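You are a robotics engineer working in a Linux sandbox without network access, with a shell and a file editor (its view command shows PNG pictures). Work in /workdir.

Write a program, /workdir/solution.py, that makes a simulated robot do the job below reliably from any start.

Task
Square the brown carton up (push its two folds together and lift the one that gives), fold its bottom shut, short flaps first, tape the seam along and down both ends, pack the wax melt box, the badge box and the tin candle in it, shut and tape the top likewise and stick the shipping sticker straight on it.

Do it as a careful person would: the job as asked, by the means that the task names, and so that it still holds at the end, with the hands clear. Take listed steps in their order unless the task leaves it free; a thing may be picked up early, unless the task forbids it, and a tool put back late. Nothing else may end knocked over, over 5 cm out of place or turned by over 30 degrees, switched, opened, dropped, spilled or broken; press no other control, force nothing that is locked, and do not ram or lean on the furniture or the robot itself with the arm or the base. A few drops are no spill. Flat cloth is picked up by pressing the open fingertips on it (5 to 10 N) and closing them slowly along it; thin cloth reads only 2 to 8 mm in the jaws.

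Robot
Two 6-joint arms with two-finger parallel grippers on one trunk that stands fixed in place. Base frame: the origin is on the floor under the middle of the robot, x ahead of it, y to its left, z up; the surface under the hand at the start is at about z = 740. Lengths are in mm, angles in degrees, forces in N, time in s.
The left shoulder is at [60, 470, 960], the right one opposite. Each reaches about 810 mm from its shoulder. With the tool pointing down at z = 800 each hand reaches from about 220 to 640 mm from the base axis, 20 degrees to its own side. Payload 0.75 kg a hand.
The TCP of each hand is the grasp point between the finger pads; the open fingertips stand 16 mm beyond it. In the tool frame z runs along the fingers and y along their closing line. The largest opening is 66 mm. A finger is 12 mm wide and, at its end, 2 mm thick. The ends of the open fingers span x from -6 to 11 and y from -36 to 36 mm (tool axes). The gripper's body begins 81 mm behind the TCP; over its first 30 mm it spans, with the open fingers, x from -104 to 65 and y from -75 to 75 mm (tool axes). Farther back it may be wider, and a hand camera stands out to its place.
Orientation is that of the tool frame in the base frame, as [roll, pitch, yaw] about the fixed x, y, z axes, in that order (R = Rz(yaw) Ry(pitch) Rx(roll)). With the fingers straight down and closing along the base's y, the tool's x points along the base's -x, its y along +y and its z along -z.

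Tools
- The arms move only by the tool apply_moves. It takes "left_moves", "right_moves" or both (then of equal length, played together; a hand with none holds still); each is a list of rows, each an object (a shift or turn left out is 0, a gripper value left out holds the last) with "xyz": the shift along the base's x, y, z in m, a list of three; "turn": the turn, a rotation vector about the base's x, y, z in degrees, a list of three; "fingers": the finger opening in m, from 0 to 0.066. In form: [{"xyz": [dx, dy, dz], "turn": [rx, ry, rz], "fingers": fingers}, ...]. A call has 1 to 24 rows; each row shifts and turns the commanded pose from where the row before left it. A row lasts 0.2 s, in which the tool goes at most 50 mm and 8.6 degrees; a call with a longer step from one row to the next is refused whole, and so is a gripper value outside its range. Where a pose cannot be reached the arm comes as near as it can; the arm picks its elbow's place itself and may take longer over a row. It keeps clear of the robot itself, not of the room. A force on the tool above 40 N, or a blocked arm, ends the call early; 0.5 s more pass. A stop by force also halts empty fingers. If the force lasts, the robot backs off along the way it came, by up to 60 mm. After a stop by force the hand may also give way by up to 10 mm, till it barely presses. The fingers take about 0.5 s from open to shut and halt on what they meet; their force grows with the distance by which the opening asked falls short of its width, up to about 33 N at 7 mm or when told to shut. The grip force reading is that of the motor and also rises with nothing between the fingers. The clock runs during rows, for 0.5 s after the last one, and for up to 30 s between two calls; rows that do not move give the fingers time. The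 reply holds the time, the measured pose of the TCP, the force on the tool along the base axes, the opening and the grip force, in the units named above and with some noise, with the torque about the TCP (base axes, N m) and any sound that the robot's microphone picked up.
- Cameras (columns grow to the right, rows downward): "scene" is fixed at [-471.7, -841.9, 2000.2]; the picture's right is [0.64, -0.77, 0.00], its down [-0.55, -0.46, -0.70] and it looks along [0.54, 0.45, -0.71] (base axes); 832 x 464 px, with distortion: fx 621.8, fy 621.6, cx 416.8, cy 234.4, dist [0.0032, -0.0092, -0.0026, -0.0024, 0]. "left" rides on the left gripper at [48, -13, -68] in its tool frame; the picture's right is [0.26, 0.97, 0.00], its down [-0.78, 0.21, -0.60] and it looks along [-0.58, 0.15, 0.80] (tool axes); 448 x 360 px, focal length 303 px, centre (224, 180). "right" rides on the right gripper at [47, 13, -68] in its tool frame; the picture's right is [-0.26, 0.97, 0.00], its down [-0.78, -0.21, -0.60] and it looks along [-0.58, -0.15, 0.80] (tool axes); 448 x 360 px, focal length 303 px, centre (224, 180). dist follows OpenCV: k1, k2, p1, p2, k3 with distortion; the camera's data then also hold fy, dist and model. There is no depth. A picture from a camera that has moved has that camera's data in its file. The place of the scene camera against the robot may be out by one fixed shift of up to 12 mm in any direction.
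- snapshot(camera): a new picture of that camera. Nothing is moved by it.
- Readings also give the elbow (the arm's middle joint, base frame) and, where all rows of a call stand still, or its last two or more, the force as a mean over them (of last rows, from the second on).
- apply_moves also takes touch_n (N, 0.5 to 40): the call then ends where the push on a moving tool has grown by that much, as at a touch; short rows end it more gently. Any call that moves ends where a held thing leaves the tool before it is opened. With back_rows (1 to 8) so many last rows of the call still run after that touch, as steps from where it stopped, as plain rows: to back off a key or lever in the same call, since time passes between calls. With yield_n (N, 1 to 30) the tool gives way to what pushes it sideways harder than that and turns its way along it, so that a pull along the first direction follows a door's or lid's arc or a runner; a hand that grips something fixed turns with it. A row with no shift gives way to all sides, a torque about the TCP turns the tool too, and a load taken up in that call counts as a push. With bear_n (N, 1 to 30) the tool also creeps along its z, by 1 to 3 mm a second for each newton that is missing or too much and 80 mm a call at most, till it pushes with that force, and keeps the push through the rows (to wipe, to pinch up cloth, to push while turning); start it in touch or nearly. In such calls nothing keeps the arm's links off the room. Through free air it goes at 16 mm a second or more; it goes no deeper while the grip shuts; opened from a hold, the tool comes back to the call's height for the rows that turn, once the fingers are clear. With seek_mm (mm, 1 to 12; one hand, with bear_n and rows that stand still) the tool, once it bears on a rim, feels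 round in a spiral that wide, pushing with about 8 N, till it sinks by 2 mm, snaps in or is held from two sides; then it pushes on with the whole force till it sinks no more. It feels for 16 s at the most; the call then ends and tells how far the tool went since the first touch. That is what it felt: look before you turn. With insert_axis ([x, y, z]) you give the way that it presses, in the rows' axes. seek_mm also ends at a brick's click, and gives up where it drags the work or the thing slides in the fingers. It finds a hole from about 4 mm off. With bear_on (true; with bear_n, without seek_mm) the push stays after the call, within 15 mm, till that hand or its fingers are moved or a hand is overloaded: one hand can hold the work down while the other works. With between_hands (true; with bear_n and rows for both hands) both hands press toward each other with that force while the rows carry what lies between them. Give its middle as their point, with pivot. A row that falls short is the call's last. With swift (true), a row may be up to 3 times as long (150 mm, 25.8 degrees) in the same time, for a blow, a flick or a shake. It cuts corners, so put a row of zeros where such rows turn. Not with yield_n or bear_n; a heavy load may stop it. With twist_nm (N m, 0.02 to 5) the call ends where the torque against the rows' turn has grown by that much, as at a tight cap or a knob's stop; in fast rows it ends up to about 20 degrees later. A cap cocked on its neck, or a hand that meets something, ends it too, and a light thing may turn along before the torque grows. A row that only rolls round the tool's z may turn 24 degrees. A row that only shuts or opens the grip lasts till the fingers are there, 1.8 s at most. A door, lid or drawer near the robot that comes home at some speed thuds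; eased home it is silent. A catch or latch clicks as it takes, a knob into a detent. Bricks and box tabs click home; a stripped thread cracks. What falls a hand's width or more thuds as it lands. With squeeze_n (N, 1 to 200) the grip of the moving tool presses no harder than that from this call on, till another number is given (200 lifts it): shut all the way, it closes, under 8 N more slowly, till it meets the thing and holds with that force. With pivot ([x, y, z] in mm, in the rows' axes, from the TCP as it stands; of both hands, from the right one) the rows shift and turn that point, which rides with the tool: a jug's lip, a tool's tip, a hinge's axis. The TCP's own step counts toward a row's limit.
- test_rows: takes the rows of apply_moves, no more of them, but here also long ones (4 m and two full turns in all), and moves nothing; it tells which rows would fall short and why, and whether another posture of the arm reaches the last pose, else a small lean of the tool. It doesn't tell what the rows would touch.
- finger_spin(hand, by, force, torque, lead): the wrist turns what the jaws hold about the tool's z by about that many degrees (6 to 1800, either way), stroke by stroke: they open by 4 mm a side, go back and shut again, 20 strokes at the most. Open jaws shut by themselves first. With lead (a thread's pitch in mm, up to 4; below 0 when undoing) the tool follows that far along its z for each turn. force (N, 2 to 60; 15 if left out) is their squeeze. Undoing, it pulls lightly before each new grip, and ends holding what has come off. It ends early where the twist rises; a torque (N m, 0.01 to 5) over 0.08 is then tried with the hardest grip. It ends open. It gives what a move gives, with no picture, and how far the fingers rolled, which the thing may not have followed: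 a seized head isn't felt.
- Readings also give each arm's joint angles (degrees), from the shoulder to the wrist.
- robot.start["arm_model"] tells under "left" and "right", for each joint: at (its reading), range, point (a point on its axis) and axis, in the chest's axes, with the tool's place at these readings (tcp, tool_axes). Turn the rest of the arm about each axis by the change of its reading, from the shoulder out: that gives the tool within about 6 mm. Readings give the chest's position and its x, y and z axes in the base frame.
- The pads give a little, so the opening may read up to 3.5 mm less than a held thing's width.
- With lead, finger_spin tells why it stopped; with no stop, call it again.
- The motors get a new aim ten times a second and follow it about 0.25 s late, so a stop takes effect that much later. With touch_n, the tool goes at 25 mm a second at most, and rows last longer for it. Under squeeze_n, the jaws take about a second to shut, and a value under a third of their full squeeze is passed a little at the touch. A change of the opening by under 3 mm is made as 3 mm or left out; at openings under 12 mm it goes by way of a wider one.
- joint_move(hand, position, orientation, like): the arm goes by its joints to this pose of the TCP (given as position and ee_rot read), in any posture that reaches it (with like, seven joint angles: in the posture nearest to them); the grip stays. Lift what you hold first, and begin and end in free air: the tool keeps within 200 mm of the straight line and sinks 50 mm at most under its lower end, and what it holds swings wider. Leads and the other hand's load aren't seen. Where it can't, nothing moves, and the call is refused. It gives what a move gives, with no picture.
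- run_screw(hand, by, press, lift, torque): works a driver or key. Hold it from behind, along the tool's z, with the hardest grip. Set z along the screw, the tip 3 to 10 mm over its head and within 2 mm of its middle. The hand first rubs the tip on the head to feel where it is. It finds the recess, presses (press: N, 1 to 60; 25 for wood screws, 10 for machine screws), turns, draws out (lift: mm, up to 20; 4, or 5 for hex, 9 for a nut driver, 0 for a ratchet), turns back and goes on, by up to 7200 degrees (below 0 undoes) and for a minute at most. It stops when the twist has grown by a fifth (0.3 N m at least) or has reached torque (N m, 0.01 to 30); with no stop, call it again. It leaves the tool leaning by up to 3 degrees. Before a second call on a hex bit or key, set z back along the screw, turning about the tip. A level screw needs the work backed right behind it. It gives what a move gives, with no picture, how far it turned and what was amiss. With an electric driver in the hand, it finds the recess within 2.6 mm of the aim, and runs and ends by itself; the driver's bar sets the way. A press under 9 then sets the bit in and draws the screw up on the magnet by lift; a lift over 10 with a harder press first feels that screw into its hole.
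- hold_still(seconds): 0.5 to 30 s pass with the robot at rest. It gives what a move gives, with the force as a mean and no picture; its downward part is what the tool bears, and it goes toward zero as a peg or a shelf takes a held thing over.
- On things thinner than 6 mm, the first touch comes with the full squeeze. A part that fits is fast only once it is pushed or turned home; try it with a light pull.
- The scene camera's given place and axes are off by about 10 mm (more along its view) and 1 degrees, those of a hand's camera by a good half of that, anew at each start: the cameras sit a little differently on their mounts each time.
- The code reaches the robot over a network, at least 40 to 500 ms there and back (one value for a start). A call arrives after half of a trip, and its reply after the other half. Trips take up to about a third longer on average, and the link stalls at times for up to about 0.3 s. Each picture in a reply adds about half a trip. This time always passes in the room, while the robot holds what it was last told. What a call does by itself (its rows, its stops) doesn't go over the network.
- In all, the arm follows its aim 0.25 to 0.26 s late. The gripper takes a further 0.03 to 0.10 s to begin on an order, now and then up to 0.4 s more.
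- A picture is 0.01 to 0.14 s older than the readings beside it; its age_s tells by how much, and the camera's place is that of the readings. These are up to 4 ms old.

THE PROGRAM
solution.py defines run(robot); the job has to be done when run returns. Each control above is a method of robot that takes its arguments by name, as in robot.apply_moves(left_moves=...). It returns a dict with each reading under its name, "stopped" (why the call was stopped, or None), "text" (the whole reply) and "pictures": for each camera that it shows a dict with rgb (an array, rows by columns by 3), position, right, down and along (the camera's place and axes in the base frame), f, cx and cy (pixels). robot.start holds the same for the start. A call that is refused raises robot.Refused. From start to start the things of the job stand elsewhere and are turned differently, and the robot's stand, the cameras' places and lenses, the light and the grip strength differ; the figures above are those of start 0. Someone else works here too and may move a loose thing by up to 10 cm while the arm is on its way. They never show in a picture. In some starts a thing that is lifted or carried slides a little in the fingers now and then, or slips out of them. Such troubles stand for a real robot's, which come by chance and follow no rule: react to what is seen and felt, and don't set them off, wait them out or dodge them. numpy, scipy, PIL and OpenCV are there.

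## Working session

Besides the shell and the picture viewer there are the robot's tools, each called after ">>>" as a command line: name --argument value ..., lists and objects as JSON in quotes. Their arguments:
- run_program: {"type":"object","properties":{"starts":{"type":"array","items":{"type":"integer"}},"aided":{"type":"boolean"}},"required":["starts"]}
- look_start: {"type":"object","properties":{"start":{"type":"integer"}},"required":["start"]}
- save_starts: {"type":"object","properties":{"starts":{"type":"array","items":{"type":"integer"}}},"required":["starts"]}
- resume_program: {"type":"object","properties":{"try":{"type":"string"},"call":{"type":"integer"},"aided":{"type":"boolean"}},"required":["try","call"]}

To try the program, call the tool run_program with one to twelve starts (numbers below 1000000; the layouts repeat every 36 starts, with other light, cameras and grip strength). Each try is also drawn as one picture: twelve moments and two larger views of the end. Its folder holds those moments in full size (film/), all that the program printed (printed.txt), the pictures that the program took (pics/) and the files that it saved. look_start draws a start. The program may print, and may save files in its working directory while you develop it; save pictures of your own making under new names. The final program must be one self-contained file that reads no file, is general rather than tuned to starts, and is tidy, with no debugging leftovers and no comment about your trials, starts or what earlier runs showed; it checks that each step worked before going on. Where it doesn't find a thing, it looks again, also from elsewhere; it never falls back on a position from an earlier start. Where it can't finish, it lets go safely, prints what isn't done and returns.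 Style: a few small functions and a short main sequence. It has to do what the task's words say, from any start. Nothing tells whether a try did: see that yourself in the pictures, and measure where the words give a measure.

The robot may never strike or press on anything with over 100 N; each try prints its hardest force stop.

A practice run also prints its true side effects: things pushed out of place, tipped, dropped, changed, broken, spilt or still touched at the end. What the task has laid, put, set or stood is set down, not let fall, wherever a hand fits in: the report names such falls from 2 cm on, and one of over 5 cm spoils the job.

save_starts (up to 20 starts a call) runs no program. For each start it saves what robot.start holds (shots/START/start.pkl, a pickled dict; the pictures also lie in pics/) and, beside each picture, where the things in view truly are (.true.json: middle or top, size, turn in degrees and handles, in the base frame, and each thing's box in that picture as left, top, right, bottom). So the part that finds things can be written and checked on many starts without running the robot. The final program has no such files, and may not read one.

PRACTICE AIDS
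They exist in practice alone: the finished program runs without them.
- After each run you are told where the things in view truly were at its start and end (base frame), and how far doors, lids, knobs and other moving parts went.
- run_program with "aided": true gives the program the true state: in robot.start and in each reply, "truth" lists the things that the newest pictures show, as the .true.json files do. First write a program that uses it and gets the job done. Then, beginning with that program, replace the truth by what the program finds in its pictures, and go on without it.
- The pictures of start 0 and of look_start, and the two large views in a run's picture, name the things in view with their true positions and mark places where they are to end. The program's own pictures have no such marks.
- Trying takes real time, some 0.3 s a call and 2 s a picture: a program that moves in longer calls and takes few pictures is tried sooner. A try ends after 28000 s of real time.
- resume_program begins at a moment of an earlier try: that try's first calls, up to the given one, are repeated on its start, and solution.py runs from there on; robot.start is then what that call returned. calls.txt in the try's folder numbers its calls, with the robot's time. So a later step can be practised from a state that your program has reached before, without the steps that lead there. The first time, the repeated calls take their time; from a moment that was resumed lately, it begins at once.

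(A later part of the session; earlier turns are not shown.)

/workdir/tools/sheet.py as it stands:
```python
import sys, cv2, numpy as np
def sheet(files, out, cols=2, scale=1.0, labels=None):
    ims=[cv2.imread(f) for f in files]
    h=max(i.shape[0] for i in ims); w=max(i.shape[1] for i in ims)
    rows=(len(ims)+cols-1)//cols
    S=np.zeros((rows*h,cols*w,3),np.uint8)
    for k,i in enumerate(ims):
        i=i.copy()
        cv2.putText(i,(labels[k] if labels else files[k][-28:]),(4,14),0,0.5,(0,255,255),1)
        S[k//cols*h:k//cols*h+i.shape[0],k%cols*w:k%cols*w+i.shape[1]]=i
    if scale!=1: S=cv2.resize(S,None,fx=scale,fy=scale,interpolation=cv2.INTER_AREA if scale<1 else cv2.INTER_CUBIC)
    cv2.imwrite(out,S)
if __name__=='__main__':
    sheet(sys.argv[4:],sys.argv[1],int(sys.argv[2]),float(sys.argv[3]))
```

```bash
cd /workdir; cat tools/bd tools/dev.py tools/x1.py tools/off.py; cat tools/mk; cat tools/show.py; cat tools/layouts.py
```

```text
#!/bin/sh
# bd xN : solution.py = parts + dev + experiment
cd /workdir; cat src/p*.py tools/dev.py tools/$1.py > solution.py

# ================================================================ DEV
import pickle, base64, time, traceback, sys
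np.set_printoptions(precision=1, suppress=True, linewidth=220)
_LOG=None; SHOTS=[]; TRUTH={}; CALLS=[0]
def log(*a):
    global _LOG
    if _LOG is None: _LOG=open('log.txt','w')
    print(*a,file=_LOG,flush=True)
class Spy:
    def __init__(s,r): s.r=r; s.start=r.start; s.Refused=r.Refused; s.last=r.start; s.note(r.start)
    def note(s,r):
        s.truth={t['name'].replace('brown carton ',''):t for t in r.get('truth') or []}; TRUTH.update(s.truth)
    def __getattr__(s,n):
        if n.startswith('__'): raise AttributeError(n)
        def f(**k):
            r=getattr(s.r,n)(**k); CALLS[0]+=1; s.note(r)
            if n!='snapshot': s.last=r
            s.extra=[l for l in r['text'].split('\n') if not l.startswith(('left_','right_','chest','time','stops so')) and 'joints allow' not in l]
            if n!='snapshot' and s.extra: log('      !',' | '.join(s.extra)[:260])
            return r
        return f
def _caller():
    f=sys._getframe(2); names=[]
    while f and len(names)<2:
        if f.f_code.co_name not in('go','grip','move','_move','<lambda>','<listcomp>','run'): names.append(f.f_code.co_name)
        f=f.f_back
    return '<'.join(names)
_m=Rig.move
def _move(s,paths,*a,**k):
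    st=_m(s,paths,*a,**k)
    for arm in paths: log(f'[{CALLS[0]}]',_caller(),arm.name[0],np.round(arm.pose.p).astype(int),'e',-arm.lag,'F',np.round(arm.force).astype(int),'Mz %.2f'%(arm.pose.R[:,2]@arm.torque),'op',arm.opening,'q',np.round(arm.q).astype(int),'STOP '+str(st)[:60] if st else '')
    return st
Rig.move=_move
_j=Rig.jump
def _jump(s,arm,q,*a,**k):
    _j(s,arm,q,*a,**k); log(f'[{CALLS[0]}] jump',arm.name[0],np.round(arm.pose.p).astype(int),'q',np.round(arm.q).astype(int))
Rig.jump=_jump
def _view(s,arm=None):
    name=arm.name if arm else 'scene'; pic=s.robot.snapshot(camera=name)['pictures'][name]; v=View(s,arm,pic); v.truth=dict(s.robot.truth); v.n=CALLS[0]
    cv2.imwrite(f'v{v.n:03d}_{name}.png',pic['rgb'][...,::-1])
    SHOTS.append(dict(n=v.n,cam=name,pic={k:x for k,x in pic.items() if k!='rgb'},q=v.q,truth=v.truth,by=_caller(),opening=arm.opening if arm else None,poses=[(a.pose.p,a.pose.R) for a in s.arms]))
    pickle.dump(dict(shots=SHOTS,cal=[(a.offsets,a.shift,tuple(a.mount[:2]),tuple(a.given_mount[:2])) for a in s.arms],scene=s.scene_error),open('shots.pkl','wb'))
    return v
Rig.view=_view
def run(robot):
    rig=Rig(Spy(robot))
    t=time.time(); survey(rig); rig.view(); log('time',time.time()-t)
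    for a in rig.arms: log(a.name,np.round(a.offsets,2).tolist(),a.shift)
    log(rig.scene_error)
# offline: rebuild the views of a run
import sys,glob,pickle,time,os
exec(''.join(open(f).read() for f in sorted(glob.glob('/workdir/src/p*.py'))))
np.set_printoptions(precision=1,suppress=True,linewidth=200)
class FakeRig(Rig):
    def __init__(s): 
        s.left=Arm('left',1,ZERO); s.right=Arm('right',-1,ZERO); s.arms=(s.left,s.right)
def load(run):
    d=sorted(glob.glob(f'/workdir/runs/{run}*'))[0]; D=pickle.load(open(d+'/shots.pkl','rb')); rig=FakeRig(); rig.scene_error=D['scene']
    for a,(o,t,m,g) in zip(rig.arms,D['cal']): a.offsets,a.shift,a.mount,a.given_mount=o,t,Pose(*m),Pose(*g)
    V=[]; T={}
    for s in D['shots']:
        arm={'left':rig.left,'right':rig.right}.get(s['cam'])
        if arm: arm.q=s['q']; arm.opening=s['opening']
        v=View(rig,arm,dict(s['pic'],rgb=cv2.imread(f"{d}/v{s['n']:03d}_{s['cam']}.png")[...,::-1].copy())); v.truth=s['truth']; v.n=s['n']; v.by=s['by']; v.poses=s['poses']; V.append(v)
        for k,t in v.truth.items(): T.setdefault(k,t)
    cams={None:'scene',rig.left:'left',rig.right:'right'}
    rig.table_tones={a:(D['tones'][n] if D.get('tones') else table_tone([v for v in V[:24] if v.arm is a])) for a,n in cams.items()}
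    return rig,V,T
def draw(v,parts,col=(0,255,0),im=None):
    im=v.rgb[...,::-1].copy() if im is None else im
    m,_=outline(v,parts)
    for p in mark_pixels(v,parts,m): cv2.circle(im,tuple(np.int32(np.round(p))),0,col,-1)
    return im
def sheet(ims,cols,W=448,out='/workdir/view/a.png'):
    o=[]
    for i in ims:
        h=int(W*.8); k=min(W/i.shape[1],h/i.shape[0]); i=cv2.resize(i,None,fx=k,fy=k,interpolation=cv2.INTER_AREA if k<1 else cv2.INTER_CUBIC); c=np.zeros((h,W,3),np.uint8); c[:min(h,i.shape[0]),:min(W,i.shape[1])]=i[:h,:W]; o.append(c)
    while len(o)%cols: o.append(o[0]*0)
    cv2.imwrite(out,np.vstack([np.hstack(o[i:i+cols]) for i in range(0,len(o),cols)]))
PAL=dict(table=(200,200,200),white=(255,255,255),wall=(120,160,120),card=(60,110,170),tape=(0,120,255),red=(0,0,220),yellow=(0,230,230),pink=(200,100,255),teal=(170,170,0),dark=(0,0,0))
def seg(v): L=paint(v); return np.uint8(sum(L[k][...,None]*np.array(c) for k,c in PAL.items()))
#!/usr/bin/env python3
# usage: mk eN [run call]  builds solution.py, with the Bot's state at that call of that run
import sys,glob,pickle,base64,os
st=None
if len(sys.argv)>2:
    d=glob.glob(f'/workdir/runs/{sys.argv[2]}*')[0]; L=[l.split() for l in open(d+'/calls.txt') if l[0].isdigit()]
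    call=int(sys.argv[3]) if len(sys.argv)>3 else int(L[-1][0]); t=float([l for l in L if int(l[0])==call][0][1])
    nxt=[float(l[1]) for l in L if int(l[0])>call]
    S=pickle.load(open(d+'/states.pkl','rb')); k=max(x for x in S if x<=t+.25); print('call',call,'time',t,'state of',k); st=base64.b64encode(S[k]).decode()
open('/workdir/solution.py','w').write(f'STATE={st!r}\n'+open('/workdir/tools/base.py').read()+'\n'+open(f'/workdir/tools/{sys.argv[1]}.py').read())
import sys,glob,os
sys.path.insert(0,'/workdir/tools')
from sheet import sheet
import cv2,numpy as np
# usage: show.py [run|-] cols width n n n ...   (n: picture numbers; 'all', 'scene', 'left', 'right')
run=sorted(glob.glob('/workdir/runs/*'))[-1] if sys.argv[1]=='-' else sorted(glob.glob(f'/workdir/runs/{sys.argv[1]}*'))[0]
cols=int(sys.argv[2]); W=int(sys.argv[3]); fs=sorted(glob.glob(run+'/v*_*.png')); sel=[]
for a in sys.argv[4:]:
    if a=='all': sel+=[f for f in fs if '/000_' not in f]
    elif a=='film': sel+=sorted(glob.glob(run+'/film/*.png'))
    elif a in('scene','left','right'): sel+=[f for f in fs if a in os.path.basename(f) and '/000_' not in f]
    elif '-' in a:
        lo,hi=a.rstrip('slr').split('-'); c=a[-1] if a[-1] in 'slr' else ''
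        sel+=[f for f in fs if int(lo)<=int(os.path.basename(f).split('_')[0][1:])<=int(hi) and os.path.basename(f).split('_')[1].startswith(c)]
    else: sel+=[f for f in fs if int(os.path.basename(f).split('_')[0][1:])==int(a)]
ims=[]
for f in sel:
    i=cv2.imread(f); h=int(W*(0.56 if all('scene' in g or 'film' in g for g in sel) else 0.8)); k=min(W/i.shape[1],h/i.shape[0])
    i=cv2.resize(i,None,fx=k,fy=k,interpolation=cv2.INTER_AREA if k<1 else cv2.INTER_CUBIC)
    o=np.zeros((h,W,3),np.uint8); o[:min(h,i.shape[0]),:min(W,i.shape[1])]=i[:h,:W]
    cv2.putText(o,os.path.basename(f)[:-4],(3,14),0,0.5,(0,255,255),1); ims.append(o)
while len(ims)%cols: ims.append(ims[0]*0)
cv2.imwrite('/workdir/view/a.png',np.vstack([np.hstack(ims[i:i+cols]) for i in range(0,len(ims),cols)]))
import json,glob,numpy as np,cv2
def truth(s):
    T={}
    for f in glob.glob(f'/workdir/shots/{s}/pics/*.true.json'):
        d=json.load(open(f))
        for t in (d if isinstance(d,list) else d.get('things',d)): T[t['name']]=t
    return T
if __name__=='__main__':
  ims=[]; k=.2
  for s in range(36):
    T=truth(s); im=np.full((135,270,3),255,np.uint8); px=lambda P:np.int32([( (470-p[1])*k,(800-p[0])*k) for p in P])
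    cv2.line(im,*map(tuple,px([(170,470),(170,-870)])),(0,0,0)); cv2.circle(im,tuple(px([(400,0)])[0]),2,(0,0,255),-1)
    for n,col in (('brown carton',(60,120,180)),('wax melt box',(0,200,220)),('badge box',(180,80,255)),('tin candle',(160,160,0)),('label feeder',(120,0,0)),('red tape gun',(0,0,220))):
        t=T.get(n)
        if not t: continue
        a=np.radians(t['yaw']); u=np.array([np.cos(a),np.sin(a)]); v=np.array([-u[1],u[0]]); c=np.array(t['centre'][:2]); L,W=t['size'][:2]
        if n=='brown carton': c=c+75*u; L,W=360,252
        cv2.polylines(im,[px([c+u*L/2*i+v*W/2*j for i,j in((1,1),(1,-1),(-1,-1),(-1,1))])],True,col,1,cv2.LINE_AA)
    cv2.putText(im,str(s),(2,12),0,.45,(0,0,0)); cv2.rectangle(im,(0,0),(269,134),(200,200,200)); ims.append(im)
  cv2.imwrite('/workdir/view/a.png',np.vstack([np.hstack(ims[i:i+6]) for i in range(0,36,6)]))
```

```bash
cd /workdir; cat tools/base.py
```

```text
import numpy as np, cv2, json, time, pickle, base64
from scipy.spatial.transform import Rotation as Rot
np.set_printoptions(precision=1, suppress=True, linewidth=200)
UP=np.array([0,0,1.]); TABLE=740.
def A(*v): return np.array(v, float)
def unit(v): v=np.asarray(v,float); return v/np.linalg.norm(v)
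def sind(a): return np.sin(np.radians(a))
def cosd(a): return np.cos(np.radians(a))
def rot(axis,deg): return Rot.from_rotvec(unit(axis)*np.radians(deg)).as_matrix()
def rotvec(R): return Rot.from_matrix(R).as_rotvec(degrees=True)
def frame(z, x=None, y=None):
    z=unit(z)
    if y is not None:
        y=unit(np.asarray(y,float)-z*np.dot(y,z)); x=np.cross(y,z)
    else:
        x=unit(np.asarray(x,float)-z*np.dot(x,z)); y=np.cross(z,x)
    return np.c_[x,y,z]
DOWN=frame([0,0,-1],x=[-1,0,0])
SIDE={'left':1,'right':-1}
STIFF=A(72,380,300,30,115,30)
LIM=A([-175,175],[-104,70],[2,178],[-175,175],[-105,126],[-175,175])
def fk(h,q):
    """q: six angles as read (without the dummy third)."""
    s=SIDE[h]; Y=[0,1,0]; Z=[0,0,1]
    R=rot(Z,-s*q[0])@rot(Y,q[1]); p=A(60,470*s,960)+R@A(60,0,300); el=p
    R=R@rot(Y,q[2]); p=p+R@A(0,0,300); wr=p
    R=R@rot(Z,-s*q[3])@rot(Y,q[4])@rot(Z,-s*q[5])
    return p+R@A(0,0,200),R,el,wr
def ik(h,p,R):
    s=SIDE[h]; w=np.asarray(p)-200*R[:,2]-A(60,470*s,960)
    yaw=np.degrees(np.arctan2(w[1],w[0])); r=np.hypot(w[0],w[1]); d=np.linalg.norm(w); a=np.hypot(60,300)
    c=(d*d-a*a-300**2)/(2*a*300)
    if abs(c)>1: return []
    bend=np.degrees(np.arccos(c)); off=np.degrees(np.arctan2(60,300))
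    up=np.degrees(np.arctan2(r,w[2])-np.arctan2(300*sind(bend),a+300*cosd(bend)))
    q2,q3=up-off,bend+off
    M=(rot([0,0,1],yaw)@rot([0,1,0],q2+q3)).T@R
    e=Rot.from_matrix(M).as_euler('ZYZ',degrees=True)
    wrap=lambda a:(a+180)%360-180
    return [A(-s*yaw,q2,q3,-s*e[0],e[1],-s*e[2]),A(-s*yaw,q2,q3,wrap(-s*e[0]+180),-e[1],wrap(-s*e[2]+180))]
def jac(h,q):
    p,R=fk(h,q)[:2]; J=np.zeros((6,6))
    for i in range(6):
        d=np.zeros(6); d[i]=.01; p2,R2=fk(h,q+d)[:2]
        J[:3,i]=(p2-p)/1000/np.radians(.01); J[3:,i]=rotvec(R2@R.T)/.01
    return J
def margin(q): return min((q-LIM[:,0]).min(),(LIM[:,1]-q).min())
LOG=None
def log(*a):
    global LOG
    if LOG is None: LOG=open('log.txt','w')
    print(*a,file=LOG,flush=True)

def play_of(h,q):
    p,R,el,wr=fk(h,q); r=np.hypot(*((p+wr)/2-A(60,470*SIDE[h],0))[:2])/1000
    return A(0,2.4*r,.4,0,0,0),A(.12,.33+1.05*r,.3,.2,.25,.12)
def near_ik(h,p,R,q):
    S=ik(h,p,R)
    if not S: raise ValueError(f'out of reach {h} {p}')
    return min(S,key=lambda s:np.abs(s-q).sum())
def between(a,b,t): return a[0]+(b[0]-a[0])*t,Rot.from_rotvec(rotvec(b[1]@a[1].T)*t,degrees=True).as_matrix()@a[1]
def apart(a,b,step,turn): return int(max(1,np.ceil(max(np.linalg.norm(b[0]-a[0])/step,np.linalg.norm(rotvec(b[1]@a[1].T))/turn)-1e-6)))
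class Bot:
    """Poses are those of the point between the fingertips."""
    def __init__(s, robot):
        s.r=robot; s.last=robot.start; s.n=0; s.hist=[]; s.shots=[]; s.T={}; s.note(robot.start)
        s.tool={h:A(0,0,16) for h in SIDE}; s.load={h:(0,np.zeros(3)) for h in SIDE}; s.aim={}; s.push={}; s.goal={}; s.qd={}; s.way={}; s.bias={}; s.anchor={}; s.run={}
        for h in SIDE: s.bias[h]=np.zeros(6); s.sync(h)
        s.states={}
        if STATE: s.__dict__.update(pickle.loads(base64.b64decode(STATE)))
    def keep(s):
        s.states[round(s.last['time'],1)]=pickle.dumps({k:v for k,v in s.__dict__.items() if k not in('r','last','n','hist','shots','states','T')})
        pickle.dump(s.states,open('states.pkl','wb'))
    def sync(s,h):
        s.push[h]=np.zeros(3); q=s.q(h); s.qd[h]=q; s.anchor[h]=q.copy(); s.way[h]=np.zeros(6); s.run[h]=np.zeros(6); s.goal[h]=s.pose(h)
        s.aim[h]=fk(h,q-play_of(h,q)[0]-s.bias[h])[:2]
    def note(s,r):
        for t in r.get('truth') or []: s.T[t['name'].replace('brown carton ','')]=t
    def tcp(s,h): return np.array(s.last[h+'_position'],float), Rot.from_euler('xyz',s.last[h+'_ee_rot'],degrees=True).as_matrix()
    def pose(s,h): p,R=s.tcp(h); return p+16*R[:,2],R
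    def at(s,h): return s.pose(h)[0]
    def q(s,h): return near_ik(h,*s.tcp(h),np.delete(s.last[h+'_joint angles'],2))
    def force(s,h): return np.array(s.last[h+'_contact_force'])
    def snap(s,cam,tag=''):
        r=s.r.snapshot(camera=cam); s.n+=1; s.note(r)
        pic=r['pictures'][cam]
        s.shots.append(dict(n=s.n,cam=cam,tag=tag,pic={k:v for k,v in pic.items() if k!='rgb'},last={k:v for k,v in s.last.items() if k not in('pictures','truth','text')},truth=r.get('truth')))
        cv2.imwrite(f'v{s.n:03d}_{cam}.png',pic['rgb'][...,::-1])
        pickle.dump(s.shots,open('shots.pkl','wb'))
        tr={t['name'].replace('brown carton ',''):t for t in r.get('truth') or []}
        sh=lambda n:''.join(w[0] for w in n.split())
        c=tr.get('brown carton')
        log(f'  [{s.n}] snap',cam,tag,' '.join(sorted(f"{sh(n)}={t['now']:.0f}" for n,t in tr.items() if 'now' in t)), (c['centre'],c['yaw'],c['tilt']) if c else '')
        return pic
    def command(s,h,pose,F):
        q=near_ik(h,pose[0]-16*pose[1][:,2],pose[1],s.qd[h]); d=q-s.anchor[h]; m=np.abs(d)>.1
        s.run[h]=np.where(m,np.where(np.sign(d)==s.way[h],s.run[h],0)+np.abs(d),s.run[h])
        s.way[h]=np.where(m,np.sign(d),s.way[h]); s.anchor[h]=np.where(m,q,s.anchor[h]); s.qd[h]=q
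        sag,hw=play_of(h,q)
        W=s.load[h][0]*UP; M=(np.cross(pose[1]@s.tool[h],F)+np.cross(pose[1]@s.load[h][1],W))/1000
        give=np.degrees(jac(h,q).T@np.r_[F+W,M]/STIFF) if F.any() or W.any() else 0
        return fk(h,q-sag-s.bias[h]+hw*s.way[h]+give)[:2]
    def play(s,paths,step=40,turn=7,tag='',free=False,quiet=False,**kw):
        rows={h:[] for h in paths}
        for i in range(len(next(iter(paths.values())))):
            to={h:(np.asarray(paths[h][i][0],float),paths[h][i][1]) for h in paths}
            F={h:np.asarray(paths[h][i][3],float) if len(paths[h][i])>3 else np.zeros(3) for h in paths}
            n=max(max(apart(s.goal[h],to[h],step,turn),int(np.linalg.norm(F[h]-s.push[h])/3)) for h in paths)
            for k in range(1,n+1):
                aim={h:s.command(h,between(s.goal[h],to[h],k/n),s.push[h]+(F[h]-s.push[h])*k/n) for h in paths}
                m=max(apart(s.aim[h],aim[h],49,8.4) for h in paths)
                for h in paths:
                    row={'xyz':list((aim[h][0]-s.aim[h][0])/m/1000),'turn':list(rotvec(aim[h][1]@s.aim[h][1].T)/m)}
                    if len(paths[h][i])>2 and paths[h][i][2] is not None: row['fingers']=paths[h][i][2]/1000
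                    rows[h]+=[row]*m; s.aim[h]=aim[h]
            s.goal.update(to); s.push.update(F)
        for i in range(0,len(next(iter(rows.values()))),24):
            s.last=s.r.apply_moves(**{h+'_moves':rows[h][i:i+24] for h in rows},**kw); s.n+=1
            st=s.last['stopped'] or ('short' if 'out of reach' in s.last['text'] else None)
            if st: break
        for h in paths: s.hist.append((h,s.aim[h],s.tcp(h),s.q(h),s.force(h),np.array(s.last[h+'_ft_torque']),st,tag))
        extra=[l for l in s.last['text'].split('\n') if not l.startswith(('left_','right_','chest','time','stops so')) and 'joints allow' not in l]
        for h in paths:
            p,R=s.pose(h)
            if not quiet or st: log(f'[{s.n}]',tag,h[0],p,'e',p-s.goal[h][0],'F',np.round(s.force(h)).astype(int),'op',s.last[h+'_opening'],'q',np.round(s.q(h)).astype(int))
            if st: s.sync(h)
            elif free: s.bias[h]+=.7*(s.q(h)-s.qd[h])*(s.run[h]>.8)
        if st and 'measured one' in s.last['text']:
            for h in SIDE: s.sync(h)
        if extra: log('    ',' | '.join(extra)[:300])
        s.keep()
        return st
    def go(s,h,p=None,R=None,f=None,F=(0,0,0),**kw):
        return s.play({h:[(s.goal[h][0] if p is None else p,s.goal[h][1] if R is None else R,f,F)]},**kw)
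    def by(s,h,d,**kw): return s.go(h,s.goal[h][0]+d,**kw)
    def grip(s,h,f,n=4,**kw): return s.play({h:[(*s.goal[h],f)]*n},tag='grip',**kw)
    def trim(s,h,tol=1.2,axis=None,n=3):
        for i in range(n):
            e=s.at(h)-s.goal[h][0]
            if (np.linalg.norm(e) if axis is None else abs(e@axis))<tol: break
            d=s.qd[h]-s.q(h); m=np.abs(d)>.12
            s.bias[h]-=np.where(m&(np.sign(d)==s.way[h]),d*.8,0); s.way[h]=np.where(m,np.sign(d),s.way[h])
            s.go(h,tag='trim',quiet=True)
        log('   trim',h[0],i,s.at(h)-s.goal[h][0])
    def feel(s,h,d,reach,lag=3.5,step=2):
        d=unit(d)
        for i in range(int(reach/step)):
            if s.by(h,step*d,quiet=True): break
            if (s.goal[h][0]-s.at(h))@d>lag: break
        log(f'[{s.n}] feel',h[0],s.at(h),'e',s.at(h)-s.goal[h][0],'F',s.force(h))
        return s.at(h)
    def touch(s,hs,d,reach,step=1):
        """small steps along d until each hand stalls under a growing force; where they stand then"""
        d=unit(d); seen={h:[(s.at(h)@d,-s.force(h)@d)] for h in hs}; out={}
        for i in range(int(reach/step)):
            go=[h for h in hs if h not in out]
            if not go: break
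            st=s.play({h:[(s.goal[h][0]+d*step,s.goal[h][1])] for h in go},quiet=True)
            for h in go:
                seen[h].append((s.at(h)@d,-s.force(h)@d)); x,f=np.array(seen[h]).T
                rise=f[-1]-np.median(f[:-2]) if i>1 else 0
                if st or rise>14 or rise>5.5 and x[-1]-x[-3]<.6*step:
                    out[h]=s.at(h); log(f'[{s.n}] touch',h[0],s.at(h),np.diff(x)[-6:],f[-6:])
        return out
    def jump(s,h,p,R,like=None):
        q=near_ik(h,p-16*R[:,2],R,s.qd[h] if like is None else like); a=fk(h,q-play_of(h,q)[0])[:2]
        s.last=s.r.joint_move(hand=h,position=list(a[0]),orientation=list(Rot.from_matrix(a[1]).as_euler('xyz',degrees=True)),like=list(np.insert(q,2,0))); s.n+=1
        s.bias[h]=np.zeros(6); s.sync(h); s.aim[h]=a
        log(f'[{s.n}] jump',h,s.at(h),'e',s.at(h)-p,'q',np.round(s.q(h)).astype(int),s.last['stopped'] or ''); s.keep()
def best(h,p,Rs):
    sc=[max([margin(q) for q in ik(h,p-16*R[:,2],R)[:1]] or [-99]) for R in Rs]; log('margins',np.round(sc)); return Rs[int(np.argmax(sc))]
def view_pose(h,at,look,d,roll):
    s=SIDE[h]; look=unit(look); C=frame(look,x=roll)
    M=np.c_[unit([0.26*s,0.97,0]),unit([-.78,.21*s,-.6]),unit([-.58,.15*s,.8])]
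    R=Rot.from_matrix(C@M.T).as_matrix(); p=at+d*.12*C[:,1]-d*look-R@A(48,-13*s,-68)
    return p+16*R[:,2],R
def look(b,h,at,lk,d,tag=''):
    c=[]
    for r in range(0,360,15):
        p,R=view_pose(h,at,lk,d,A(cosd(r),sind(r),.3*cosd(r+40)))
        S=ik(h,p-16*R[:,2],R)
        if S and p[2]>815 and (p-216*R[:,2])[2]>900 and (p-216*R[:,2])[0]>190: c.append((min(margin(S[0]),30)-abs(S[0][3])*.1-abs(S[0][5])*.03,r,p,R,S[0]))
    if not c: log('no view'); return
    _,r,p,R,q=max(c,key=lambda x:x[0]); b.jump(h,p,R,like=q); return b.snap(h,tag)
def gunR(d,al):
    X=-d*cosd(al)-UP*sind(al); Y=-d*sind(al)+UP*cosd(al); return np.c_[X,Y,np.cross(X,Y)]
def gun_grasp(lean=0,sx=1,gx=-185):
    return A(gx,33.5,-15),frame(A(sind(lean),0,-cosd(lean)),x=A(sx,0,0))
def held(G,p,R): return p+R@G[0],R@G[1]
def truth_box(b,snap='scene',tag=''):
    """body frame of the carton: origin in the middle of the front wall's inner face; axes u,v,n"""
    b.T={}; T=b.T
    for cam in [snap]+[c for c in ('scene','right','left') if c!=snap]:
        b.snap(cam,tag)
        if any(n in T for n in ('left wall','right wall','back wall')) and sum('flap' in n for n in T)>=3: break
    else:
        log('   box not seen'); return getattr(b,'B',None)
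    th=[T[n]['now'] if n!='back wall' else 180-T[n]['now'] for n in ('left wall','right wall','back wall') if n in T][0]
    e=A(cosd(th),0,sind(th)); H=[A(-105,0,0),A(105,0,0),A(105,0,0)+150*e,A(-105,0,0)+150*e]; M=[];W=[]; fl={}
    for k,n in enumerate(['front','right','back','left']):
        d=unit(H[(k+1)%4]-H[k]); c=(H[k]+H[(k+1)%4])/2+1.75*np.cross([0,1,0],d); key='brown carton' if k==0 else n+' wall'
        if key in T: M.append(c); W.append(T[key]['centre'])
        for end,sg in (('top',1),('bottom',-1)):
            t=T.get(f'{n} {end} flap')
            if t: M.append(c+sg*A(0,(51,47)[k%2],0)); W.append(t['pivot']); fl[n+' '+end]=t['now']
    M=np.array(M);W=np.array(W); R=Rot.align_vectors(W-W.mean(0),M-M.mean(0))[0].as_matrix(); o=W.mean(0)-R@M.mean(0)
    c=o+R@(75*e)
    log('   box o',o,'c',c,'u az %.1f'%np.degrees(np.arctan2(R[1,0],R[0,0])),'uz %.2f vz %.2f'%(R[2,0],R[2,1]),'th',th)
    b.B=dict(o=o,R=R,th=th,c=c,flaps=fl); return b.B
def az(a): return A(cosd(a),sind(a),0)

def trace(h,poses,q=None):
    """smallest joint margin along the poses, and the joint path, for the better wrist branch"""
    out=[]
    for q0 in (ik(h,poses[0][0]-16*poses[0][1][:,2],poses[0][1]) if q is None else [q]):
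        Q=[q0]
        for a,c in zip(poses,poses[1:]):
            n=apart(a,c,30,10)
            for k in range(1,n+1):
                p,R=between(a,c,k/n); S=ik(h,p-16*R[:,2],R)
                if not S: Q.append(LIM[:,1]+99); break
                S=[Q[-1]+(x-Q[-1]+180)%360-180 for x in S]; Q.append(min(S,key=lambda x:np.abs(x-Q[-1]).sum()))
        out.append((min(margin(x) for x in Q),np.array(Q)))
    return max(out,key=lambda x:x[0]) if out else (-999,None)

GG=gun_grasp(0,-1,-191)
def gun_in_hand(b):
    b.tool['right']=GG[1].T@(-GG[0])+A(0,0,16); b.load['right']=(4,GG[1].T@(A(-115,50,0)-GG[0])+A(0,0,16))
def gunlog(b,cam='scene'):
    b.T={}; b.snap(cam); t=b.T.get('red tape gun')
    p,R=b.pose('right'); Rg=R@GG[1].T; o=p-Rg@GG[0]
    log('   read roller',o,'centre',o+Rg@A(-141.5,50.5,0),'X',Rg[:,0]*100)
    if t: log('   true centre',t['centre'],'X',unit(np.array(t['centre'])-t['handles'][0])*100 if 'handles' in t else '',t['yaw'],t['tilt'],[(k,v) for k,v in t.items() if k not in('name','centre','size','yaw','tilt','foot_top_z','handles','box')])
    for n,t in b.T.items():
        if 'tape' in n and 'gun' not in n: log('   ',t)
GUNPTS=np.array([[x,y,z] for z in (-29,27) for x,y in [(12.5*cosd(a),12.5*sind(a)) for a in range(0,360,30)]+[(-108.5+53.5*cosd(a),59.5+53.5*sind(a)) for a in range(0,360,30)]]+[[-187,18,-29],[-187,72,-29],[-294,33,-15]])
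def raise_path(G,o,Rg,Rup,shift=np.zeros(3),n=10):
    """hand poses that raise the lying gun (roller at o) with its lowest point on the table"""
    out=[]; g0=o+Rg@G[0]
    for t in np.linspace(0,1,n+1):
        R=between((o,Rg),(o,Rup),t)[1]; r=g0+shift*t-R@G[0]
        r[2]=TABLE-(GUNPTS@R.T)[:,2].min()+2*min(1,t*4)+30*max(0,t-.6)/.4
        out.append(held(G,r,R))
    return out
def true_gun(t,Rg):
    from scipy.optimize import least_squares
    hv=np.array(t['handles'][0])-t['centre']
    def f(x):
        R=Rot.from_rotvec(x,degrees=True).as_matrix()@Rg
        return np.r_[R@A(-89,-17,0)-hv,np.degrees(np.arccos(R[2,2]))-t['tilt'],x*.1]
    R=Rot.from_rotvec(least_squares(f,np.zeros(3)).x,degrees=True).as_matrix()@Rg
    return t['centre']+R@A(141.5,-50.5,0),R
def see_gun(b,cams=('left','scene','right')):
    for cam in cams:
        b.T={}; b.snap(cam); t=b.T.get('red tape gun')
        if t: return true_gun(t,b.pose('right')[1]@GG[1].T)
```

```bash
cd /workdir; for e in e22 e26 e27 e30 e31; do echo "#### $e"; cat tools/$e.py; done
```

```text
#### e22
def run(robot):
    b=Bot(robot)
    b.go('right',A(380,-420,900),DOWN,66,free=True)
    def where():
        B=truth_box(b); u,v=B['R'][:,0],B['R'][:,1]; o=B['o']*A(1,1,0)+TABLE*UP
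        return u,v,lambda a,c,z:o+a*u+c*v+z*UP
    u,v,P=where(); L=28
    RL=frame(sind(L)*u-cosd(L)*UP,x=-v); RR=frame(-sind(L)*u-cosd(L)*UP,x=-v)
    b.play({'left':[(P(-118,0,70),RL,0)],'right':[(P(270,0,70),RR,0)]},free=True,quiet=True)
    b.play({'left':[(P(-118,0,10),RL,0)],'right':[(P(270,0,10),RR,0)]},free=True,quiet=True)
    Z={h:p[2]-TABLE+.5 for h,p in b.touch(SIDE,-UP,25).items()}
    RS={'left':RL,'right':RR}; U={'left':-106,'right':256}; want={'left':Z['left']+3.3-4*sind(L),'right':Z['right']+7.9-4*sind(L)}; z=dict(want)
    for i in range(4):
        b.play({h:[(P(U[h]-SIDE[h]*16,0,want[h]+8),RS[h]),(P(U[h]-SIDE[h]*8,0,z[h]),RS[h]),(P(U[h],0,z[h]),RS[h],0,3*SIDE[h]*u)] for h in SIDE},step=4,tag='seat')
        e={h:b.at(h)[2]-TABLE-want[h] for h in SIDE}; log('   e',e)
        if max(map(abs,e.values()))<.6: break
        for h in SIDE: z[h]-=e[h]
    p0={h:b.at(h) for h in SIDE}
    for F in (7,11,15,19):
        b.play({h:[(p0[h],RS[h],0,SIDE[h]*F*u)] for h in SIDE},step=6,tag=f'push{F}')
        if max(np.linalg.norm(b.at(h)-p0[h]) for h in SIDE)>12: truth_box(b); return
    truth_box(b)
    pl,pr=b.at('left'),b.at('right'); dr=0
    for t in [6,10,16,24,32,40,50,60,68,76,84,92,100,108,116,124,112,100,92]:
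        r=cosd(t)*u+sind(t)*UP; tg=-sind(t)*u+cosd(t)*UP
        S=np.interp(t,[8,35,60,95,125],[20,12,9,8,3]); M=2.5*min(1,(t-2)/35)
        F=M*tg-S*r
        mv={'right':[(pr+(150+dr)*r-150*(cosd(2)*u+sind(2)*UP),RR,0,F)]}
        if t<=76: mv['left']=[(pl,RL,0,-(F@u)*u)]
        elif t==84: b.go('left',pl-30*u+5*UP); b.by('left',-60*u+140*UP)
        b.play(mv,step=6,tag=f'th{t}')
        dr+=.6*(b.at('right')-b.goal['right'][0])@r
        if t in(10,32,60,76,84,100,124,92): truth_box(b)
    b.by('right',20*u+30*UP); truth_box(b)
    robot.hold_still(seconds=20); truth_box(b)
    pickle.dump(b.hist,open('hist.pkl','wb'))
#### e26
def run(robot):
    b=Bot(robot)
    B=truth_box(b); u=unit(B['R'][:,0]*A(1,1,0)); H=B['o']+105*u; R=b.pose('right')[1]
    for t in (138,146,154,160):
        b.go('right',H+140*(cosd(t)*u+sind(t)*UP)+4*(sind(t)*u-cosd(t)*UP),step=6,tag=f'th{t}'); truth_box(b)
    robot.hold_still(seconds=5)
    for t in (146,130,115,100,88):
        b.go('right',H+140*(cosd(t)*u+sind(t)*UP)+4*(sind(t)*u-cosd(t)*UP),step=8,tag=f'th{t}')
    truth_box(b)
    b.by('right',60*u+30*UP); truth_box(b)
    robot.hold_still(seconds=20); truth_box(b)
#### e27
def run(robot):
    b=Bot(robot)
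    b.by('right',A(0,-40,60),f=60,free=True)
    B=truth_box(b); u=B['R'][:,0]; c0=B['c'].copy(); a0=np.degrees(np.arctan2(u[1],u[0])); th=B['th']
    be,ga,sag=48,15,7; c1=A(345,-120,0); a1=-62
    g=A(75*cosd(th)+105-58,-126+24,75*sind(th)+1.7)
    z=A(-sind(be),cosd(be),0); G=frame(z,x=-np.cross([0,0,1],z))
    def pose(t,up=0):
        u=az(a0+(a1-a0)*t); ph=90*t
        M=rot(u,-ph)@np.c_[u,np.cross(UP,u),UP]
        c=c0+(c1-c0)*t; c[2]=740+126*sind(ph)+(75*sind(th)+3.5)*cosd(ph)+up
        R=rot(u,-max(sag,ga-ph))@M@G
        return c+M@(g+A(0,0,50*sind(sag)*min(1,t*5))),R
    P=[pose(t,20*min(1,t*3)) for t in np.linspace(0,1,10)]
    m,Q=trace('right',P); log(m,Q[0])
    p,R=P[0]
    b.go('right',A(380,-250,1040)); b.jump('right',p-50*R[:,2]+130*UP,R,like=Q[0]); truth_box(b); b.go('right',p-55*R[:,2],R,60,free=True); truth_box(b); b.snap('right')
    b.go('right',p,R,40,step=15); truth_box(b)
    b.grip('right',0); truth_box(b)
    b.play({'right':P[1:]},step=20,turn=6,tag='carry'); truth_box(b)
    b.touch(['right'],-UP,50,step=2); truth_box(b)
    b.grip('right',28); truth_box(b)
    b.by('right',50*UP,step=20); B=truth_box(b)
    u=unit(B['R'][:,0]*A(1,1,0)); w=np.cross(UP,u); c=B['c']*A(1,1,0)+913*UP; L=35
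    RS={h:frame(s*u*sind(L)-UP*cosd(L),x=s*u) for h,s in SIDE.items()}
    def at(h,ph,r=55,off=5): s=SIDE[h]; return c-s*u*105+r*(s*u*sind(ph)+UP*cosd(ph))+off*(-s*u*cosd(ph)+UP*sind(ph))
    for h in ('left','right'):
        p=at(h,0,off=35)+70*UP; m,Q=trace(h,[(p,RS[h])]+[(at(h,a),RS[h]) for a in (0,45,90,130)]); log(h,m,Q[0]); b.jump(h,p,RS[h],like=Q[0])
    b.play({h:[(at(h,0,off=30),RS[h],0)] for h in SIDE},free=True); truth_box(b)
    b.play({h:[(at(h,0),RS[h],0)] for h in SIDE},step=8); truth_box(b)
    for a in (20,40,60,80,90):
        b.play({h:[(at(h,a-10),RS[h]),(at(h,a),RS[h])] for h in SIDE},step=8,tag=f'ph{a}'); truth_box(b)
    b.snap('left'); b.snap('right')
#### e30
def run(robot):
    b=Bot(robot); B=truth_box(b)
    u=unit(B['R'][:,0]*A(1,1,0)); w=np.cross(UP,u); c=B['c']*A(1,1,0)+913*UP
    def at(h,ph,r=55,off=4,d=u,half=105): s=SIDE[h]; return c-s*d*half+r*(s*d*sind(ph)+UP*cosd(ph))+off*(-s*d*cosd(ph)+UP*sind(ph))
    RS=lambda h,L:frame(SIDE[h]*u*sind(L)-UP*cosd(L),x=SIDE[h]*u)
    b.play({h:[(at(h,70,r=50,off=14),RS(h,35)),(at(h,70,r=36,off=14),RS(h,35)),(at(h,85,r=36),RS(h,35))] for h in SIDE},step=8); truth_box(b)
    for a,L in ((105,35),(120,35),(135,30),(150,25),(165,20)):
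        b.play({h:[(at(h,a-7,r=36,off=6),RS(h,L)),(at(h,a,r=36,off=6),RS(h,L))] for h in SIDE},step=8,tag=f'ph{a}'); truth_box(b)
    robot.hold_still(seconds=15); truth_box(b)
    b.play({h:[(at(h,a,r=36,off=6),RS(h,30)) for a in (140,120,100,85,70,50)]+[(at(h,50)+A(0,40*SIDE[h],90),RS(h,35))] for h in SIDE},step=8); B=truth_box(b)
    robot.hold_still(seconds=15); truth_box(b)
#### e31
def run(robot):
    b=Bot(robot); B=truth_box(b)
    u=unit(B['R'][:,0]*A(1,1,0)); a0=np.degrees(np.arctan2(u[1],u[0])); c0=B['c']*A(1,1,0)+970*UP; c1=A(385,-70,970)
    def pose(t,sx): u=az(a0*(1-t)); return c0+(c1-c0)*t-76.7*np.cross(UP,u),frame(-UP,x=sx*u)
    m,Q,sx=max([(*trace('right',[pose(t,sx) for t in (0,.3,.6,1)]),sx) for sx in (1,-1)],key=lambda x:x[0]); log(m,Q[0],Q[-1])
    b.by('left',A(0,120,20)); b.by('right',A(0,-30,40),f=50)
    p,R=pose(0,sx); b.go('right',p+70*UP,R,50,free=True); b.go('right',p,step=20,free=True); b.grip('right',0); truth_box(b)
    b.play({'right':[(pose(t,sx)[0]+3*UP,pose(t,sx)[1]) for t in (0,.2,.4,.6,.8,1)]+[pose(1,sx)]},step=15,turn=6); truth_box(b)
    b.grip('right',40); b.by('right',50*UP); B=truth_box(b)
    u=unit(B['R'][:,0]*A(1,1,0)); w=np.cross(UP,u); c=B['c']*A(1,1,0)+917*UP
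    def at(h,ph,r=58,off=7): s=SIDE[h]; return c+s*w*75+r*(-s*w*sind(ph)+UP*cosd(ph))+off*(s*w*cosd(ph)+UP*sind(ph))
    RS={h:frame(-s*w*sind(35)-UP*cosd(35),x=-s*w) for h,s in SIDE.items()}
    for h in SIDE:
        p=at(h,0,off=35)+60*UP; m,Q=trace(h,[(p,RS[h])]+[(at(h,a),RS[h]) for a in (0,45,90)]); log(h,m,Q[0],b.q(h)); b.go(h,p,RS[h],0)
    b.play({h:[(at(h,0,off=25),RS[h],0)] for h in SIDE},free=True); truth_box(b)
    F={h:0 for h in SIDE}
    for a in (0,8,16,28,40,52,64,76,88):
        n={h:-s*w*cosd(a)-UP*sind(a) for h,s in SIDE.items()}
        b.play({h:[(at(h,a),RS[h],0,n[h]*(min(7,a/2)+F[h]))] for h in SIDE},step=8,tag=f'ph{a}')
        for h in SIDE: F[h]=np.clip(F[h]+.3*(b.goal[h][0]-b.at(h))@n[h],-4,7)
        if a in (16,40,64,88): truth_box(b)
    robot.hold_still(seconds=15)
    b.play({h:[(at(h,a,off=9),RS[h]) for a in (75,60,45,30)]+[(at(h,30)+A(0,40*SIDE[h],70),RS[h])] for h in SIDE},step=10); truth_box(b)
```

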